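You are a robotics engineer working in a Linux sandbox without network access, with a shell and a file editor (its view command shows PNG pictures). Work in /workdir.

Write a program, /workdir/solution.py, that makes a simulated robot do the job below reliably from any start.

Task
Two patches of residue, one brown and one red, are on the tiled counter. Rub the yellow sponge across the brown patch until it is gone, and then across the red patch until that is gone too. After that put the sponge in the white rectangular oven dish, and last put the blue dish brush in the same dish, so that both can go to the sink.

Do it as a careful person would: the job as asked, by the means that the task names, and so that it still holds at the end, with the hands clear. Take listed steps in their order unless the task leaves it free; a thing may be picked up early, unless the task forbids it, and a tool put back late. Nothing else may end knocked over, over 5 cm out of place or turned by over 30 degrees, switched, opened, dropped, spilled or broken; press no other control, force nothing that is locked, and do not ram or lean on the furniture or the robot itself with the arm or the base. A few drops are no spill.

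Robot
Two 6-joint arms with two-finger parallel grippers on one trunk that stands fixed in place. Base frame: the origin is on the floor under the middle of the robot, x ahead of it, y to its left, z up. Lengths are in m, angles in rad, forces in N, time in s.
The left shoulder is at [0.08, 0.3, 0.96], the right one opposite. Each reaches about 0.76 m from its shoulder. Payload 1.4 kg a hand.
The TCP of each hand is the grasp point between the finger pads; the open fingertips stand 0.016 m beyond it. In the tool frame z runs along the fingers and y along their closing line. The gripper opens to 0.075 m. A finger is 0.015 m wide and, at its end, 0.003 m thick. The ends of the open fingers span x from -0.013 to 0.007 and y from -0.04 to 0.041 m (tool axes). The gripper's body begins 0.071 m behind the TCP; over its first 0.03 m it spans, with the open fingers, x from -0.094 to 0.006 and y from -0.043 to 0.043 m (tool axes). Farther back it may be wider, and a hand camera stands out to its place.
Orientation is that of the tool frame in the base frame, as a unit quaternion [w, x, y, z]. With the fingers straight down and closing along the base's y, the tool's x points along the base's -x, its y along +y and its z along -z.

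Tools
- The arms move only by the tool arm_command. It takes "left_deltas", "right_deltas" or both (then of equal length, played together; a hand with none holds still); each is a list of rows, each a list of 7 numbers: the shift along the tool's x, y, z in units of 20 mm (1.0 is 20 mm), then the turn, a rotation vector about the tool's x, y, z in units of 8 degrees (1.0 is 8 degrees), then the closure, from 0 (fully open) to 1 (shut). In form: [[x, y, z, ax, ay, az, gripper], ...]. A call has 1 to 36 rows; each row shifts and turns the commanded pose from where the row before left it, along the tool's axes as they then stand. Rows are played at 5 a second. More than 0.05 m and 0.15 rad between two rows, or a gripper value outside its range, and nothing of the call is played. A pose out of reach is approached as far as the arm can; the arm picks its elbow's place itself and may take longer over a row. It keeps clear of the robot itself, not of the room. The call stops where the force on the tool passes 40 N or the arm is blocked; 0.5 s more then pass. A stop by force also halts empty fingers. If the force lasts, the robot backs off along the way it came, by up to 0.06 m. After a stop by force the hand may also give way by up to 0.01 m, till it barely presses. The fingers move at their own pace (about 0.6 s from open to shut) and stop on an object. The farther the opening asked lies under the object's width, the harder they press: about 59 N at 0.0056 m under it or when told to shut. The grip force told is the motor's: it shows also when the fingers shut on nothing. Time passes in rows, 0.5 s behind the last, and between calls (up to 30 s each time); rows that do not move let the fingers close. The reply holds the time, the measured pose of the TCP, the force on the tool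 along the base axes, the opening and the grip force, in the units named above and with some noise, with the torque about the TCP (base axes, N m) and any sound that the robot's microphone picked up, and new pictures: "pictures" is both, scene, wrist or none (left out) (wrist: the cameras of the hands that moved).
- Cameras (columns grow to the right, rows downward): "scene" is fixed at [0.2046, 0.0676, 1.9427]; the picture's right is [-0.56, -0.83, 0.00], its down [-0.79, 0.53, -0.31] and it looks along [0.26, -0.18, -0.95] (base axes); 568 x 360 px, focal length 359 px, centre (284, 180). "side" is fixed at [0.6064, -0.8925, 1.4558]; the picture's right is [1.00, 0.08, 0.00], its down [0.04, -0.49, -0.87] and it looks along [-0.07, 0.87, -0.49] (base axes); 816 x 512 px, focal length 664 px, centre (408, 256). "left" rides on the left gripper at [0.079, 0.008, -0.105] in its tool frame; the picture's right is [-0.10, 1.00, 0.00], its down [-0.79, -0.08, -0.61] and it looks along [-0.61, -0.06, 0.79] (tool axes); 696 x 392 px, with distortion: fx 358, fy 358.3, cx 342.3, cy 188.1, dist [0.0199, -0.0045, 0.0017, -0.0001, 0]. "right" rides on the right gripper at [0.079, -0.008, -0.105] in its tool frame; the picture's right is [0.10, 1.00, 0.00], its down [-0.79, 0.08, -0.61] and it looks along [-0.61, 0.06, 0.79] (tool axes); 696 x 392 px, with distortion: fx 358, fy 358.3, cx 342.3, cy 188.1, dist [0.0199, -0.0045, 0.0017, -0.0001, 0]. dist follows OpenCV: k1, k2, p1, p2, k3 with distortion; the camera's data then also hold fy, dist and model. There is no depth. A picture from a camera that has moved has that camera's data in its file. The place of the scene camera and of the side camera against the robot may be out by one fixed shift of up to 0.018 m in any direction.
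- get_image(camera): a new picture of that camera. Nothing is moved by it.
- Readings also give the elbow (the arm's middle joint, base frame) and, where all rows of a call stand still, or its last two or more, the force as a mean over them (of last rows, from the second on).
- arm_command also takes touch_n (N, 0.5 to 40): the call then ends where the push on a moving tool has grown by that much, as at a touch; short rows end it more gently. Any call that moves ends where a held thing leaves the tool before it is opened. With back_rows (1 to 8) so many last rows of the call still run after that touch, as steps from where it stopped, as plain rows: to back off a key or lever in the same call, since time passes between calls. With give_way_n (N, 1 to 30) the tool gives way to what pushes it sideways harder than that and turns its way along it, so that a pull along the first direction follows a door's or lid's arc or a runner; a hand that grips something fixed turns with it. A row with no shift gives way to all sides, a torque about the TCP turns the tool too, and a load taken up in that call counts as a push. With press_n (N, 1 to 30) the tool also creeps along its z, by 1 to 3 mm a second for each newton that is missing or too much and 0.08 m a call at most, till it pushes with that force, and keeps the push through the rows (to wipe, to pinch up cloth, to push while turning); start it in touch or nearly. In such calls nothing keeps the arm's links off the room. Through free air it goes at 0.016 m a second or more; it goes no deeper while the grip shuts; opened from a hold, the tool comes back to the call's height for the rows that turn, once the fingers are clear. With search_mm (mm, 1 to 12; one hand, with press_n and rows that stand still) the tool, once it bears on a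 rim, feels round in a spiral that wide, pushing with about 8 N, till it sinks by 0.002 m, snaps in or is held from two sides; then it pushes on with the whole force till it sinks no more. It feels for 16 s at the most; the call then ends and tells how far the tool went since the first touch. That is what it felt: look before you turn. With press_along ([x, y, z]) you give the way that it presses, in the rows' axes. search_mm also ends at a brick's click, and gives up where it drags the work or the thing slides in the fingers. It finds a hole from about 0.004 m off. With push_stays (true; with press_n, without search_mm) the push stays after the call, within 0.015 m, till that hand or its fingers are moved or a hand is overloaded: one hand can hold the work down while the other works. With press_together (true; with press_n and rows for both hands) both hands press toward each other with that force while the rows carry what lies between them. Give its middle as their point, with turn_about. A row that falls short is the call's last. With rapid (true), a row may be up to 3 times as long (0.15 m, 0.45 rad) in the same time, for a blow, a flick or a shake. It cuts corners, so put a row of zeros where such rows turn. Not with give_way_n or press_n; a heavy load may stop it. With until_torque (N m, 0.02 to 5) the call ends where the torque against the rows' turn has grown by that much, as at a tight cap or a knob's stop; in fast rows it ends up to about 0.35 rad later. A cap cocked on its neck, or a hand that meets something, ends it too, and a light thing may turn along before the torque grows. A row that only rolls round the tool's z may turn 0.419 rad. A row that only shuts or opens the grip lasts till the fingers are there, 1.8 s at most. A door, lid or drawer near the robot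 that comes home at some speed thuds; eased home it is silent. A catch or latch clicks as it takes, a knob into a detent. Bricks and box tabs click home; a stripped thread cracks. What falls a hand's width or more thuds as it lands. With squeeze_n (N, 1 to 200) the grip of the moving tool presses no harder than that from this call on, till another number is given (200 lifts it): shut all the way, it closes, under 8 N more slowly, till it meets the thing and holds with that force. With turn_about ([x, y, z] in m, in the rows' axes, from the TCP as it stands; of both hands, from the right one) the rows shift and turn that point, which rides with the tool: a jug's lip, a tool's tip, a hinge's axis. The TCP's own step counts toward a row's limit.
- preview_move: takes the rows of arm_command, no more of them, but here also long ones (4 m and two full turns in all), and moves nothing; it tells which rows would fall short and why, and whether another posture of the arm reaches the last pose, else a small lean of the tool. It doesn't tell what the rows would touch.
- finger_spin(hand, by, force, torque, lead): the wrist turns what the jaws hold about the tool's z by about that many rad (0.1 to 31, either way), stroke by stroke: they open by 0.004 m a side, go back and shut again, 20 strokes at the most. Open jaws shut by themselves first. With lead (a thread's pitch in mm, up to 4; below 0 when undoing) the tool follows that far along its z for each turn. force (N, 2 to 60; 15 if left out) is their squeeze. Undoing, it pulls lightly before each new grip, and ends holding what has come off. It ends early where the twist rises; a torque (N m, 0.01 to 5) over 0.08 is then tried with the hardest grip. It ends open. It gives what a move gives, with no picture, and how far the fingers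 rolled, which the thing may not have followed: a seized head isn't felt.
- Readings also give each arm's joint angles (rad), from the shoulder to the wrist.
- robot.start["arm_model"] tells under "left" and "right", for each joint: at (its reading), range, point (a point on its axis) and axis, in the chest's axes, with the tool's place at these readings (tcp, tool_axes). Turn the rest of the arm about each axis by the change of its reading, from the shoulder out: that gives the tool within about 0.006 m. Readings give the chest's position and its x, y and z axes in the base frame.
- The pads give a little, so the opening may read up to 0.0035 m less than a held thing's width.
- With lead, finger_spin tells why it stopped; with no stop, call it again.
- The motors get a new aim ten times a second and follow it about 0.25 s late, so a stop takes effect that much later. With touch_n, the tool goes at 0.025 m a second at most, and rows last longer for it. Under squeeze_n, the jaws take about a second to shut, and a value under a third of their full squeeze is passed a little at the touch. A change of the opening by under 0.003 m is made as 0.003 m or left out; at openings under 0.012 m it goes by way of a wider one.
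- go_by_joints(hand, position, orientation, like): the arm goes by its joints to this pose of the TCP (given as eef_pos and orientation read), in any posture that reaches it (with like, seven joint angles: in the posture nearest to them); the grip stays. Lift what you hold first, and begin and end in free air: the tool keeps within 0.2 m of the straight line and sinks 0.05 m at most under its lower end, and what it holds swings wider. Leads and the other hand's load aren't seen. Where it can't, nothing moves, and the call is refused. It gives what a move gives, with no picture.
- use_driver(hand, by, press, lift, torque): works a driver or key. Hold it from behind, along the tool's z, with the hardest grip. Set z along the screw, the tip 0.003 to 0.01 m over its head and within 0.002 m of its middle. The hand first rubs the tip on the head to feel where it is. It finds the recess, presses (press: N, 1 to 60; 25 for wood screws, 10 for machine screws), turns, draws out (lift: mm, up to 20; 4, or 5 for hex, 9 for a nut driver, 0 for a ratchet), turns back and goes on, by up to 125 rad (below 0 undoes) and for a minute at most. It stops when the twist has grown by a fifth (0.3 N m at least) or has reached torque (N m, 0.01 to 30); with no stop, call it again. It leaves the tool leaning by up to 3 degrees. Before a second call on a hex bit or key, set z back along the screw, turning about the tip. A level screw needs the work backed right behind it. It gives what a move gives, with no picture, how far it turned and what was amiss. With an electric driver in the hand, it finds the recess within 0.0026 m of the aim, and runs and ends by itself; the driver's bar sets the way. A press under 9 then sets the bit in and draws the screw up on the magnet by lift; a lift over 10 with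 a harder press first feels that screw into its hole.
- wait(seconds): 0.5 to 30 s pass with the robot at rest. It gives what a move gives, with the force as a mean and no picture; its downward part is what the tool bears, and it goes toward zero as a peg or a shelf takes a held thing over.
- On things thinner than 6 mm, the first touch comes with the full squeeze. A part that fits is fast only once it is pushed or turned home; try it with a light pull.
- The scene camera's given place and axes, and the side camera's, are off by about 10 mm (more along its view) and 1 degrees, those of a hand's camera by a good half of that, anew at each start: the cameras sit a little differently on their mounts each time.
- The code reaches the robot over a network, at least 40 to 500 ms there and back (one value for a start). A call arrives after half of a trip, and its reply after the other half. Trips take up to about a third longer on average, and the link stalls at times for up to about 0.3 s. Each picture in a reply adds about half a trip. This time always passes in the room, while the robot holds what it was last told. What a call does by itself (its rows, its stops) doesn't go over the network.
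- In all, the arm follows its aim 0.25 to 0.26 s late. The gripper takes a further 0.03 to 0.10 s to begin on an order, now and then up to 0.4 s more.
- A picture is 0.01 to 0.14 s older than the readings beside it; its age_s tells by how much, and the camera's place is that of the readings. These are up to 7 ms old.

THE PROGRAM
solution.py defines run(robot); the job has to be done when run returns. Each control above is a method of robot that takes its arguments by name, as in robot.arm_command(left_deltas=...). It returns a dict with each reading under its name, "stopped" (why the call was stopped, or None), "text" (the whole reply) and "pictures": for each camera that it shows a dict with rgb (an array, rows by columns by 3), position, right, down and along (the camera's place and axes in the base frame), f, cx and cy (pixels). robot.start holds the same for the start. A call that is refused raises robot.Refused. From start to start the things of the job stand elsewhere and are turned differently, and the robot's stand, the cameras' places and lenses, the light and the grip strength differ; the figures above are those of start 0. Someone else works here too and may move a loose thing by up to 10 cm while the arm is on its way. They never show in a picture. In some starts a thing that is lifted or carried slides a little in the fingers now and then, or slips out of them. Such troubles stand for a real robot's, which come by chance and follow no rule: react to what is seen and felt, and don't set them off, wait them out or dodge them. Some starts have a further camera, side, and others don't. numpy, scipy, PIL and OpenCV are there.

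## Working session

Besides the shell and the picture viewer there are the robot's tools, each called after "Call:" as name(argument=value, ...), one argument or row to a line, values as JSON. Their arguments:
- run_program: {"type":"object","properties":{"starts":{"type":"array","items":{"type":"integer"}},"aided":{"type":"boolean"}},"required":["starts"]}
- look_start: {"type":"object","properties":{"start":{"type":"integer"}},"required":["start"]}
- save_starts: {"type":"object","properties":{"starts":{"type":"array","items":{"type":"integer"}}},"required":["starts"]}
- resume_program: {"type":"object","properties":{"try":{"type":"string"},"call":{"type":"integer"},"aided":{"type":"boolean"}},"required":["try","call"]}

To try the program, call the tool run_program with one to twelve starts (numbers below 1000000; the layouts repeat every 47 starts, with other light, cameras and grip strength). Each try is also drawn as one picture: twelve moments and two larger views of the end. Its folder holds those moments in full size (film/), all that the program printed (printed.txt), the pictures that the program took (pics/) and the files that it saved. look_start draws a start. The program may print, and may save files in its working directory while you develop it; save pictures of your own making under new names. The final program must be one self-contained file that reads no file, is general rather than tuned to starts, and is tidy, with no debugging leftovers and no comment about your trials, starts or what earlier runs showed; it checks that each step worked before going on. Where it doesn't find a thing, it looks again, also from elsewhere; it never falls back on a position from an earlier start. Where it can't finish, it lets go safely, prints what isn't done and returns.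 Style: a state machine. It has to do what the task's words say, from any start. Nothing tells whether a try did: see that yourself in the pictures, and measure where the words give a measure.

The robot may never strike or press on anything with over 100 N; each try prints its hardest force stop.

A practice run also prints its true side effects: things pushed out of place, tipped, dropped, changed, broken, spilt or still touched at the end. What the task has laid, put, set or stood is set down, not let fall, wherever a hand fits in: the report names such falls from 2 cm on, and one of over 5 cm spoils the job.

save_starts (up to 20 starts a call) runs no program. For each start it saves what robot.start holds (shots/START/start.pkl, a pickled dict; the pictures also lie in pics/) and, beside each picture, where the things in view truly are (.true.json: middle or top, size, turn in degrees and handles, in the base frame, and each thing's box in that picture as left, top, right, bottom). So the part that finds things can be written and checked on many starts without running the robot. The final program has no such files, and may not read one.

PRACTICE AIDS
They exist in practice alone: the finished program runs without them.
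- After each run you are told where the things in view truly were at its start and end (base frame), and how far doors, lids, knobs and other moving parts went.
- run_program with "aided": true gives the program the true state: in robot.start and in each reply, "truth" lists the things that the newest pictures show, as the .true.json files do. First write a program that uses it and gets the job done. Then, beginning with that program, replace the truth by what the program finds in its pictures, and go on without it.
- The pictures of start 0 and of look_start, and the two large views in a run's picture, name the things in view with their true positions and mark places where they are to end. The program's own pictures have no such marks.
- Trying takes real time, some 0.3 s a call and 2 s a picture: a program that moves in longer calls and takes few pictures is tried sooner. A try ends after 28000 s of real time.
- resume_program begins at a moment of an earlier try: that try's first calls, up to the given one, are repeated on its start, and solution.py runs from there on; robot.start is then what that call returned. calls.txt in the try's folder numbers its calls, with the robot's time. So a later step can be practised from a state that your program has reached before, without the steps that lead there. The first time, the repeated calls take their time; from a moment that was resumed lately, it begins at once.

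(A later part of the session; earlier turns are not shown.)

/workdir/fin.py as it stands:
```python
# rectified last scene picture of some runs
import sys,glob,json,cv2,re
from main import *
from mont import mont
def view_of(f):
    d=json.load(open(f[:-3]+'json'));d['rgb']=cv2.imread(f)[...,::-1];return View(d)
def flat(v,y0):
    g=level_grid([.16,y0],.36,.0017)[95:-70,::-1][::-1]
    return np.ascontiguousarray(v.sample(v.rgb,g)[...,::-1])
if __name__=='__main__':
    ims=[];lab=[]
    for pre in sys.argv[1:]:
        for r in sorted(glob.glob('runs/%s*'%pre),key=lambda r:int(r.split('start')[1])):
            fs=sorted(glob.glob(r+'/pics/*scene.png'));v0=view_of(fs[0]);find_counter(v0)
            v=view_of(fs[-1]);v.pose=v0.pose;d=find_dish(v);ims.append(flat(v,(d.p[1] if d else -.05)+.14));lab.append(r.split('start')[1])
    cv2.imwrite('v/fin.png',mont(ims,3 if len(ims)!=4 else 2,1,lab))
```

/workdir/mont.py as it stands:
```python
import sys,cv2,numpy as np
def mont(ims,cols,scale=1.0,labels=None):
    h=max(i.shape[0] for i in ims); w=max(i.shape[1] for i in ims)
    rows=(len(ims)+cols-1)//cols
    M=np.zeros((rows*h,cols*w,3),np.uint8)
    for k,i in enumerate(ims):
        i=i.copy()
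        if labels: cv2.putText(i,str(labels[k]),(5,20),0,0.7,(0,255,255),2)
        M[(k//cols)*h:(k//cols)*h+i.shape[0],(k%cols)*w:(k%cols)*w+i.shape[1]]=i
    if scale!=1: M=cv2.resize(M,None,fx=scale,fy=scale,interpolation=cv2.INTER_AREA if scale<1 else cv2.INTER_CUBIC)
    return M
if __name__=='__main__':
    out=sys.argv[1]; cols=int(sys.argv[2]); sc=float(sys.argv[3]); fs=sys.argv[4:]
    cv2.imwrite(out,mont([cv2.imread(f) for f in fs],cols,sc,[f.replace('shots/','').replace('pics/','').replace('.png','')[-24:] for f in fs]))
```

Call:
run_program(
  starts=[235,236,237,238,239,240,241,242,243,244,245,246],
  aided=false,
)

```text
start 235: the program ran to its end; ended at 185 s after 81 calls; force stops 0; side effects: none; picture: runs/021_start235/film.png
truly, at the start (base frame, m): sponge middle [0.531, 0.105, 0.928]; oven dish middle [0.607, -0.146, 0.942], turned -165.0 degrees; dish brush middle [0.604, -0.37, 0.932], turned -10.0 degrees; left front burner knob middle [0.364, -0.645, 0.832], turned to 128.0 degrees (shut 0.0, open 170.0); left rear burner knob middle [0.364, -0.755, 0.832], turned to 128.0 degrees (shut 0.0, open 170.0); glass pot lid middle [0.48, 0.65, 0.949], turned -90.0 degrees; top drawer middle [0.578, -0.335, 0.78], slid to 0.0 (shut 0.0, open 0.475); raw poblano pepper middle [0.739, 0.242, 0.941], turned 11.0 degrees
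truly, at the end (base frame, m): sponge middle [0.534, -0.142, 0.934]; oven dish middle [0.607, -0.146, 0.942], turned -165.0 degrees; dish brush middle [0.611, -0.175, 0.938], turned 35.0 degrees; left front burner knob middle [0.364, -0.645, 0.832], turned to 128.0 degrees (shut 0.0, open 170.0); glass pot lid middle [0.48, 0.65, 0.949], turned -90.0 degrees; left rear burner knob middle [0.364, -0.755, 0.832], turned to 128.0 degrees (shut 0.0, open 170.0); top drawer middle [0.578, -0.335, 0.78], slid to 0.0 (shut 0.0, open 0.475)
truly, parts that move: left front burner knob turns from 0 (shut) to 170 (open) degrees: 128 at the start, 128 to 128 on the way, 128 at the end; left rear burner knob turns from 0 (shut) to 170 (open) degrees: 128 at the start, 128 to 128 on the way, 128 at the end; top drawer slides from 0 (shut) to 475 (open) mm: 0 at the start, 0 to 0 on the way, 0 at the end; kitchen scale tare button slides from 0 (shut) to 2 (open) mm: -0 at the start, -0 to -0 on the way, -0 at the end; second drawer slides from 0 (shut) to 475 (open) mm: 0 at the start, 0 to 0 on the way, 0 at the end; right pan cupboard door turns from 0 (shut) to 108 (open) degrees: 0 at the start, 0 to 0 on the way, 0 at the end; dial turns from 0 (shut) to 355 (open) degrees: 0 at the start, 0 to 0 on the way, 0 at the end; third drawer slides from 0 (shut) to 475 (open) mm: 0 at the start, 0 to 0 on the way, 0 at the end
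Done: both patches are gone, and the sponge and the brush are in the dish.

start 236: the program ran to its end; ended at 184 s after 86 calls; force stops 0; side effects: none; picture: runs/021_start236/film.png
truly, at the start (base frame, m): sponge middle [0.587, 0.095, 0.928]; oven dish middle [0.6, -0.12, 0.942], turned 0.0 degrees; dish brush middle [0.645, -0.297, 0.932], turned 174.0 degrees; top drawer middle [0.628, -0.335, 0.78], slid to 0.0 (shut 0.0, open 0.475); second drawer middle [0.628, -0.335, 0.636], slid to 0.0 (shut 0.0, open 0.475); glass pot lid middle [0.53, 0.65, 0.949], turned -90.0 degrees; right pan cupboard door middle [0.429, 0.135, 0.51], turned to 0.0 degrees (shut 0.0, open 108.0)
truly, at the end (base frame, m): sponge middle [0.546, -0.082, 0.934]; oven dish middle [0.6, -0.12, 0.942], turned 0.0 degrees; dish brush middle [0.594, -0.144, 0.938], turned -160.0 degrees; left front burner knob middle [0.414, -0.645, 0.832], turned to 128.0 degrees (shut 0.0, open 170.0); glass pot lid middle [0.53, 0.65, 0.949], turned -90.0 degrees; top drawer middle [0.628, -0.335, 0.78], slid to 0.0 (shut 0.0, open 0.475); left rear burner knob middle [0.414, -0.755, 0.832], turned to 128.0 degrees (shut 0.0, open 170.0)
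truly, parts that move: top drawer slides from 0 (shut) to 475 (open) mm: 0 at the start, 0 to 0 on the way, 0 at the end; second drawer slides from 0 (shut) to 475 (open) mm: 0 at the start, 0 to 0 on the way, 0 at the end; right pan cupboard door turns from 0 (shut) to 108 (open) degrees: 0 at the start, 0 to 0 on the way, 0 at the end; kitchen scale tare button slides from 0 (shut) to 2 (open) mm: -0 at the start, -0 to -0 on the way, -0 at the end; dial turns from 0 (shut) to 355 (open) degrees: 0 at the start, 0 to 0 on the way, 0 at the end; left front burner knob turns from 0 (shut) to 170 (open) degrees: 128 at the start, 128 to 128 on the way, 128 at the end; left rear burner knob turns from 0 (shut) to 170 (open) degrees: 128 at the start, 128 to 128 on the way, 128 at the end
Done: both patches are gone, and the sponge and the brush are in the dish.

start 237: the program ran to its end; ended at 206 s after 93 calls; force stops 0; side effects: none; picture: runs/021_start237/film.png
truly, at the start (base frame, m): sponge middle [0.598, 0.086, 0.928]; oven dish middle [0.604, -0.087, 0.942], turned -175.0 degrees; dish brush middle [0.635, -0.332, 0.932], turned -166.0 degrees; top drawer middle [0.628, -0.335, 0.78], slid to 0.0 (shut 0.0, open 0.475); second drawer middle [0.628, -0.335, 0.636], slid to 0.0 (shut 0.0, open 0.475); right pan cupboard door middle [0.429, 0.135, 0.51], turned to 0.0 degrees (shut 0.0, open 108.0)
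truly, at the end (base frame, m): sponge middle [0.529, -0.064, 0.934]; oven dish middle [0.604, -0.087, 0.942], turned -175.0 degrees; dish brush middle [0.604, -0.133, 0.938], turned -166.0 degrees; left front burner knob middle [0.414, -0.645, 0.832], turned to 128.0 degrees (shut 0.0, open 170.0); top drawer middle [0.628, -0.335, 0.78], slid to 0.0 (shut 0.0, open 0.475); left rear burner knob middle [0.414, -0.755, 0.832], turned to 128.0 degrees (shut 0.0, open 170.0)
truly, parts that move: top drawer slides from 0 (shut) to 475 (open) mm: 0 at the start, 0 to 0 on the way, 0 at the end; second drawer slides from 0 (shut) to 475 (open) mm: 0 at the start, 0 to 0 on the way, 0 at the end; right pan cupboard door turns from 0 (shut) to 108 (open) degrees: 0 at the start, 0 to 0 on the way, 0 at the end; left front burner knob turns from 0 (shut) to 170 (open) degrees: 128 at the start, 128 to 128 on the way, 128 at the end; left rear burner knob turns from 0 (shut) to 170 (open) degrees: 128 at the start, 128 to 128 on the way, 128 at the end
Done: both patches are gone, and the sponge and the brush are in the dish.

start 238: the program ran to its end; ended at 165 s after 83 calls; force stops 0; side effects: none; picture: runs/021_start238/film.png
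truly, at the start (base frame, m): sponge middle [0.591, 0.164, 0.928]; oven dish middle [0.612, -0.054, 0.942], turned -172.0 degrees; dish brush middle [0.483, -0.328, 0.932], turned 132.0 degrees; top drawer middle [0.628, -0.285, 0.78], slid to 0.0 (shut 0.0, open 0.475); left front burner knob middle [0.414, -0.595, 0.832], turned to 128.0 degrees (shut 0.0, open 170.0); right pan cupboard door middle [0.429, 0.185, 0.51], turned to 0.0 degrees (shut 0.0, open 108.0); second drawer middle [0.628, -0.285, 0.636], slid to 0.0 (shut 0.0, open 0.475)
truly, at the end (base frame, m): sponge middle [0.534, -0.036, 0.934]; oven dish middle [0.612, -0.054, 0.942], turned -172.0 degrees; dish brush middle [0.601, -0.089, 0.938], turned -153.0 degrees; left front burner knob middle [0.414, -0.595, 0.832], turned to 128.0 degrees (shut 0.0, open 170.0); left rear burner knob middle [0.414, -0.705, 0.832], turned to 128.0 degrees (shut 0.0, open 170.0); glass pot lid middle [0.53, 0.7, 0.949], turned -90.0 degrees; top drawer middle [0.628, -0.285, 0.78], slid to 0.0 (shut 0.0, open 0.475)
truly, parts that move: top drawer slides from 0 (shut) to 475 (open) mm: 0 at the start, 0 to 0 on the way, 0 at the end; left front burner knob turns from 0 (shut) to 170 (open) degrees: 128 at the start, 128 to 128 on the way, 128 at the end; right pan cupboard door turns from 0 (shut) to 108 (open) degrees: 0 at the start, 0 to 0 on the way, 0 at the end; second drawer slides from 0 (shut) to 475 (open) mm: 0 at the start, 0 to 0 on the way, 0 at the end; left rear burner knob turns from 0 (shut) to 170 (open) degrees: 128 at the start, 128 to 128 on the way, 128 at the end; kitchen scale tare button slides from 0 (shut) to 2 (open) mm: -0 at the start, -0 to -0 on the way, -0 at the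 end
Done: both patches are gone, and the sponge and the brush are in the dish.

start 239: the program ran to its end; ended at 197 s after 94 calls; force stops 0; side effects: none; picture: runs/021_start239/film.png
truly, at the start (base frame, m): sponge middle [0.549, 0.056, 0.928]; oven dish middle [0.55, -0.12, 0.942], turned 0.0 degrees; dish brush middle [0.549, -0.34, 0.932], turned -174.0 degrees; left front burner knob middle [0.364, -0.645, 0.832], turned to 128.0 degrees (shut 0.0, open 170.0); glass pot lid middle [0.48, 0.65, 0.949], turned -90.0 degrees; left rear burner knob middle [0.364, -0.755, 0.832], turned to 128.0 degrees (shut 0.0, open 170.0); top drawer middle [0.578, -0.335, 0.78], slid to 0.0 (shut 0.0, open 0.475)
truly, at the end (base frame, m): sponge middle [0.492, -0.096, 0.934]; oven dish middle [0.55, -0.12, 0.942], turned 0.0 degrees; dish brush middle [0.543, -0.162, 0.938], turned -170.0 degrees; left front burner knob middle [0.364, -0.645, 0.832], turned to 128.0 degrees (shut 0.0, open 170.0); glass pot lid middle [0.48, 0.65, 0.949], turned -90.0 degrees; left rear burner knob middle [0.364, -0.755, 0.832], turned to 128.0 degrees (shut 0.0, open 170.0); top drawer middle [0.578, -0.335, 0.78], slid to 0.0 (shut 0.0, open 0.475)
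truly, parts that move: left front burner knob turns from 0 (shut) to 170 (open) degrees: 128 at the start, 128 to 128 on the way, 128 at the end; left rear burner knob turns from 0 (shut) to 170 (open) degrees: 128 at the start, 128 to 128 on the way, 128 at the end; top drawer slides from 0 (shut) to 475 (open) mm: 0 at the start, 0 to 0 on the way, 0 at the end; second drawer slides from 0 (shut) to 475 (open) mm: 0 at the start, 0 to 0 on the way, 0 at the end; kitchen scale tare button slides from 0 (shut) to 2 (open) mm: -0 at the start, -0 to -0 on the way, -0 at the end; dial turns from 0 (shut) to 355 (open) degrees: 0 at the start, 0 to 0 on the way, 0 at the end
TAKE: the brush doesn't show where it lay
Done: both patches are gone, and the sponge and the brush are in the dish.

start 240: the program ran to its end; ended at 165 s after 84 calls; force stops 0; side effects: none; picture: runs/021_start240/film.png
truly, at the start (base frame, m): sponge middle [0.591, 0.036, 0.928]; oven dish middle [0.587, -0.162, 0.942], turned -5.0 degrees; dish brush middle [0.55, -0.432, 0.932], turned 93.0 degrees; top drawer middle [0.628, -0.385, 0.78], slid to 0.0 (shut 0.0, open 0.475); glass pot lid middle [0.53, 0.6, 0.949], turned -90.0 degrees; second drawer middle [0.628, -0.385, 0.636], slid to 0.0 (shut 0.0, open 0.475); right pan cupboard door middle [0.429, 0.085, 0.51], turned to 0.0 degrees (shut 0.0, open 108.0)
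truly, at the end (base frame, m): sponge middle [0.521, -0.127, 0.934]; oven dish middle [0.587, -0.162, 0.942], turned -5.0 degrees; dish brush middle [0.577, -0.207, 0.938], turned -173.0 degrees; glass pot lid middle [0.53, 0.6, 0.949], turned -90.0 degrees; left front burner knob middle [0.414, -0.695, 0.832], turned to 128.0 degrees (shut 0.0, open 170.0); top drawer middle [0.628, -0.385, 0.78], slid to 0.0 (shut 0.0, open 0.475)
truly, parts that move: top drawer slides from 0 (shut) to 475 (open) mm: 0 at the start, 0 to 0 on the way, 0 at the end; second drawer slides from 0 (shut) to 475 (open) mm: 0 at the start, 0 to 0 on the way, 0 at the end; right pan cupboard door turns from 0 (shut) to 108 (open) degrees: 0 at the start, 0 to 0 on the way, 0 at the end; kitchen scale tare button slides from 0 (shut) to 2 (open) mm: -0 at the start, -0 to -0 on the way, -0 at the end; dial turns from 0 (shut) to 355 (open) degrees: 0 at the start, 0 to 0 on the way, 0 at the end; left front burner knob turns from 0 (shut) to 170 (open) degrees: 128 at the start, 128 to 128 on the way, 128 at the end
Done: both patches are gone, and the sponge and the brush are in the dish.

start 241: the program ran to its end; ended at 161 s after 70 calls; force stops 0; side effects: none; picture: runs/021_start241/film.png
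truly, at the start (base frame, m): sponge middle [0.49, -0.405, 0.928]; oven dish middle [0.339, -0.58, 0.942], turned -45.0 degrees; dish brush middle [0.214, -0.707, 0.932], turned 125.0 degrees; top drawer middle [0.207, -0.752, 0.78], slid to 0.0 (shut 0.0, open 0.475)
truly, at the end (base frame, m): sponge middle [0.303, -0.507, 0.934]; oven dish middle [0.339, -0.58, 0.942], turned -45.0 degrees; dish brush middle [0.342, -0.587, 0.938], turned 166.0 degrees; left front burner knob middle [-0.163, -0.82, 0.832], turned to 128.0 degrees (shut 0.0, open 170.0); top drawer middle [0.207, -0.752, 0.78], slid to 0.0 (shut 0.0, open 0.475)
truly, parts that move: top drawer slides from 0 (shut) to 475 (open) mm: 0 at the start, 0 to 0 on the way, 0 at the end; second drawer slides from 0 (shut) to 475 (open) mm: 0 at the start, 0 to 0 on the way, 0 at the end; right pan cupboard door turns from 0 (shut) to 108 (open) degrees: 0 at the start, 0 to 0 on the way, 0 at the end; dial turns from 0 (shut) to 355 (open) degrees: 0 at the start, 0 to 0 on the way, 0 at the end; left front burner knob turns from 0 (shut) to 170 (open) degrees: 128 at the start, 128 to 128 on the way, 128 at the end
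Done: both patches are gone, and the sponge and the brush are in the dish.

start 242: the program ran to its end; ended at 191 s after 92 calls; force stops 0; side effects: none; picture: runs/021_start242/film.png
truly, at the start (base frame, m): sponge middle [0.525, 0.166, 0.928]; oven dish middle [0.55, -0.07, 0.942], turned 0.0 degrees; dish brush middle [0.626, -0.276, 0.932], turned -23.0 degrees; left front burner knob middle [0.364, -0.595, 0.832], turned to 128.0 degrees (shut 0.0, open 170.0); left rear burner knob middle [0.364, -0.705, 0.832], turned to 128.0 degrees (shut 0.0, open 170.0); charred poblano pepper middle [0.601, -0.697, 0.968], turned 70.0 degrees; raw poblano pepper middle [0.739, 0.292, 0.941], turned 11.0 degrees; glass pot lid middle [0.48, 0.7, 0.949], turned -90.0 degrees
truly, at the end (base frame, m): sponge middle [0.474, -0.034, 0.934]; oven dish middle [0.55, -0.069, 0.942], turned 0.0 degrees; dish brush middle [0.553, -0.07, 0.938], turned 25.0 degrees; left front burner knob middle [0.364, -0.595, 0.832], turned to 128.0 degrees (shut 0.0, open 170.0); left rear burner knob middle [0.364, -0.705, 0.832], turned to 128.0 degrees (shut 0.0, open 170.0); glass pot lid middle [0.48, 0.7, 0.949], turned -90.0 degrees; charred poblano pepper middle [0.601, -0.697, 0.968], turned 70.0 degrees; top drawer middle [0.578, -0.285, 0.78], slid to 0.0 (shut 0.0, open 0.475)
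truly, parts that move: left front burner knob turns from 0 (shut) to 170 (open) degrees: 128 at the start, 128 to 128 on the way, 128 at the end; left rear burner knob turns from 0 (shut) to 170 (open) degrees: 128 at the start, 128 to 128 on the way, 128 at the end; top drawer slides from 0 (shut) to 475 (open) mm: 0 at the start, 0 to 0 on the way, 0 at the end; second drawer slides from 0 (shut) to 475 (open) mm: 0 at the start, 0 to 0 on the way, 0 at the end; right pan cupboard door turns from 0 (shut) to 108 (open) degrees: 0 at the start, 0 to 0 on the way, 0 at the end; dial turns from 0 (shut) to 355 (open) degrees: 0 at the start, 0 to 0 on the way, 0 at the end; third drawer slides from 0 (shut) to 475 (open) mm: 0 at the start, 0 to 0 on the way, 0 at the end
Done: both patches are gone, and the sponge and the brush are in the dish.

start 243: the program ran to its end; ended at 227 s after 103 calls; force stops 0; side effects: none; picture: runs/021_start243/film.png
truly, at the start (base frame, m): sponge middle [0.638, 0.173, 0.928]; oven dish middle [0.679, -0.071, 0.942], turned -5.0 degrees; dish brush middle [0.68, -0.31, 0.932], turned -16.0 degrees; top drawer middle [0.678, -0.285, 0.78], slid to 0.0 (shut 0.0, open 0.475); right pan cupboard door middle [0.479, 0.185, 0.51], turned to 0.0 degrees (shut 0.0, open 108.0); second drawer middle [0.678, -0.285, 0.636], slid to 0.0 (shut 0.0, open 0.475)
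truly, at the end (base frame, m): sponge middle [0.612, -0.037, 0.934]; oven dish middle [0.679, -0.071, 0.942], turned -5.0 degrees; dish brush middle [0.677, -0.091, 0.938], turned 14.0 degrees; left front burner knob middle [0.464, -0.595, 0.832], turned to 128.0 degrees (shut 0.0, open 170.0); left rear burner knob middle [0.464, -0.705, 0.832], turned to 128.0 degrees (shut 0.0, open 170.0); glass pot lid middle [0.58, 0.7, 0.949], turned -90.0 degrees
truly, parts that move: top drawer slides from 0 (shut) to 475 (open) mm: 0 at the start, 0 to 0 on the way, 0 at the end; right pan cupboard door turns from 0 (shut) to 108 (open) degrees: 0 at the start, 0 to 0 on the way, 0 at the end; second drawer slides from 0 (shut) to 475 (open) mm: 0 at the start, 0 to 0 on the way, 0 at the end; left front burner knob turns from 0 (shut) to 170 (open) degrees: 128 at the start, 128 to 128 on the way, 128 at the end; left rear burner knob turns from 0 (shut) to 170 (open) degrees: 128 at the start, 128 to 128 on the way, 128 at the end; kitchen scale tare button slides from 0 (shut) to 2 (open) mm: -0 at the start, -0 to -0 on the way, -0 at the end; dial turns from 0 (shut) to 355 (open) degrees: 0 at the start, 0 to 0 on the way, 0 at the end
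TAKE: the brush doesn't show where it lay
Done: both patches are gone, and the sponge and the brush are in the dish.

start 244: the program ran to its end; ended at 184 s after 84 calls; force stops 0; side effects: none; picture: runs/021_start244/film.png
truly, at the start (base frame, m): sponge middle [0.588, 0.047, 0.928]; oven dish middle [0.533, -0.129, 0.942], turned -178.0 degrees; dish brush middle [0.626, -0.363, 0.932], turned 173.0 degrees; top drawer middle [0.628, -0.335, 0.78], slid to 0.0 (shut 0.0, open 0.475); second drawer middle [0.628, -0.335, 0.636], slid to 0.0 (shut 0.0, open 0.475); glass pot lid middle [0.53, 0.65, 0.949], turned -90.0 degrees; right pan cupboard door middle [0.429, 0.135, 0.51], turned to 0.0 degrees (shut 0.0, open 108.0)
truly, at the end (base frame, m): sponge middle [0.461, -0.102, 0.934]; oven dish middle [0.533, -0.129, 0.942], turned -178.0 degrees; dish brush middle [0.527, -0.173, 0.938], turned -169.0 degrees; left front burner knob middle [0.414, -0.645, 0.832], turned to 128.0 degrees (shut 0.0, open 170.0); glass pot lid middle [0.53, 0.65, 0.949], turned -90.0 degrees; top drawer middle [0.628, -0.335, 0.78], slid to 0.0 (shut 0.0, open 0.475); left rear burner knob middle [0.414, -0.755, 0.832], turned to 128.0 degrees (shut 0.0, open 170.0)
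truly, parts that move: top drawer slides from 0 (shut) to 475 (open) mm: 0 at the start, 0 to 0 on the way, 0 at the end; second drawer slides from 0 (shut) to 475 (open) mm: 0 at the start, 0 to 0 on the way, 0 at the end; right pan cupboard door turns from 0 (shut) to 108 (open) degrees: 0 at the start, 0 to 0 on the way, 0 at the end; kitchen scale tare button slides from 0 (shut) to 2 (open) mm: -0 at the start, -0 to -0 on the way, -0 at the end; left front burner knob turns from 0 (shut) to 170 (open) degrees: 128 at the start, 128 to 128 on the way, 128 at the end; left rear burner knob turns from 0 (shut) to 170 (open) degrees: 128 at the start, 128 to 128 on the way, 128 at the end
Done: both patches are gone, and the sponge and the brush are in the dish.

start 245: the program ran to its end; ended at 215 s after 102 calls; force stops 0; side effects: none; picture: runs/021_start245/film.png
truly, at the start (base frame, m): sponge middle [0.533, 0.116, 0.928]; oven dish middle [0.689, -0.12, 0.942], turned 177.0 degrees; dish brush middle [0.55, -0.353, 0.932], turned -162.0 degrees; left front burner knob middle [0.364, -0.645, 0.832], turned to 128.0 degrees (shut 0.0, open 170.0); left rear burner knob middle [0.364, -0.755, 0.832], turned to 128.0 degrees (shut 0.0, open 170.0); glass pot lid middle [0.48, 0.65, 0.949], turned -90.0 degrees; top drawer middle [0.578, -0.335, 0.78], slid to 0.0 (shut 0.0, open 0.475); raw poblano pepper middle [0.739, 0.242, 0.941], turned 11.0 degrees
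truly, at the end (base frame, m): sponge middle [0.62, -0.082, 0.934]; oven dish middle [0.689, -0.12, 0.942], turned 177.0 degrees; dish brush middle [0.672, -0.153, 0.938], turned -164.0 degrees; left front burner knob middle [0.364, -0.645, 0.832], turned to 128.0 degrees (shut 0.0, open 170.0); glass pot lid middle [0.48, 0.65, 0.949], turned -90.0 degrees; left rear burner knob middle [0.364, -0.755, 0.832], turned to 128.0 degrees (shut 0.0, open 170.0); top drawer middle [0.578, -0.335, 0.78], slid to 0.0 (shut 0.0, open 0.475)
truly, parts that move: left front burner knob turns from 0 (shut) to 170 (open) degrees: 128 at the start, 128 to 128 on the way, 128 at the end; left rear burner knob turns from 0 (shut) to 170 (open) degrees: 128 at the start, 128 to 128 on the way, 128 at the end; top drawer slides from 0 (shut) to 475 (open) mm: 0 at the start, 0 to 0 on the way, 0 at the end; kitchen scale tare button slides from 0 (shut) to 2 (open) mm: -0 at the start, -0 to -0 on the way, -0 at the end; second drawer slides from 0 (shut) to 475 (open) mm: 0 at the start, 0 to 0 on the way, 0 at the end; dial turns from 0 (shut) to 355 (open) degrees: 0 at the start, 0 to 0 on the way, 0 at the end
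Done: both patches are gone, and the sponge and the brush are in the dish.

start 246: the program ran to its end; ended at 169 s after 83 calls; force stops 0; side effects: none; picture: runs/021_start246/film.png
truly, at the start (base frame, m): sponge middle [0.541, 0.178, 0.928]; oven dish middle [0.575, -0.082, 0.942], turned 1.0 degrees; dish brush middle [0.565, -0.262, 0.932], turned 8.0 degrees; left front burner knob middle [0.364, -0.595, 0.832], turned to 128.0 degrees (shut 0.0, open 170.0); left rear burner knob middle [0.364, -0.705, 0.832], turned to 128.0 degrees (shut 0.0, open 170.0); charred poblano pepper middle [0.601, -0.697, 0.968], turned 70.0 degrees; raw poblano pepper middle [0.739, 0.292, 0.941], turned 11.0 degrees; glass pot lid middle [0.48, 0.7, 0.949], turned -90.0 degrees
truly, at the end (base frame, m): sponge middle [0.505, -0.046, 0.934]; oven dish middle [0.575, -0.082, 0.942], turned 1.0 degrees; dish brush middle [0.571, -0.114, 0.938], turned 21.0 degrees; left front burner knob middle [0.364, -0.595, 0.832], turned to 128.0 degrees (shut 0.0, open 170.0); glass pot lid middle [0.48, 0.7, 0.949], turned -90.0 degrees; left rear burner knob middle [0.364, -0.705, 0.832], turned to 128.0 degrees (shut 0.0, open 170.0); charred poblano pepper middle [0.601, -0.697, 0.968], turned 70.0 degrees; top drawer middle [0.578, -0.285, 0.78], slid to 0.0 (shut 0.0, open 0.475)
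truly, parts that move: left front burner knob turns from 0 (shut) to 170 (open) degrees: 128 at the start, 128 to 128 on the way, 128 at the end; left rear burner knob turns from 0 (shut) to 170 (open) degrees: 128 at the start, 128 to 128 on the way, 128 at the end; kitchen scale tare button slides from 0 (shut) to 2 (open) mm: -0 at the start, -0 to -0 on the way, -0 at the end; top drawer slides from 0 (shut) to 475 (open) mm: 0 at the start, 0 to 0 on the way, 0 at the end; second drawer slides from 0 (shut) to 475 (open) mm: 0 at the start, 0 to 0 on the way, 0 at the end; dial turns from 0 (shut) to 355 (open) degrees: 0 at the start, 0 to 0 on the way, 0 at the end
Done: both patches are gone, and the sponge and the brush are in the dish.
```

```bash
cd /workdir && python fin.py 021 && ls runs/021_start235 runs/021_start235/film
```

```text
runs/021_start235:
calls.txt
film
film.png
pics
printed.txt
solution.py

runs/021_start235/film:
00_0s.png
01_13s.png
02_36s.png
03_51s.png
04_70s.png
05_83s.png
06_99s.png
07_119s.png
08_129s.png
09_152s.png
10_172s.png
11_185s.png
```

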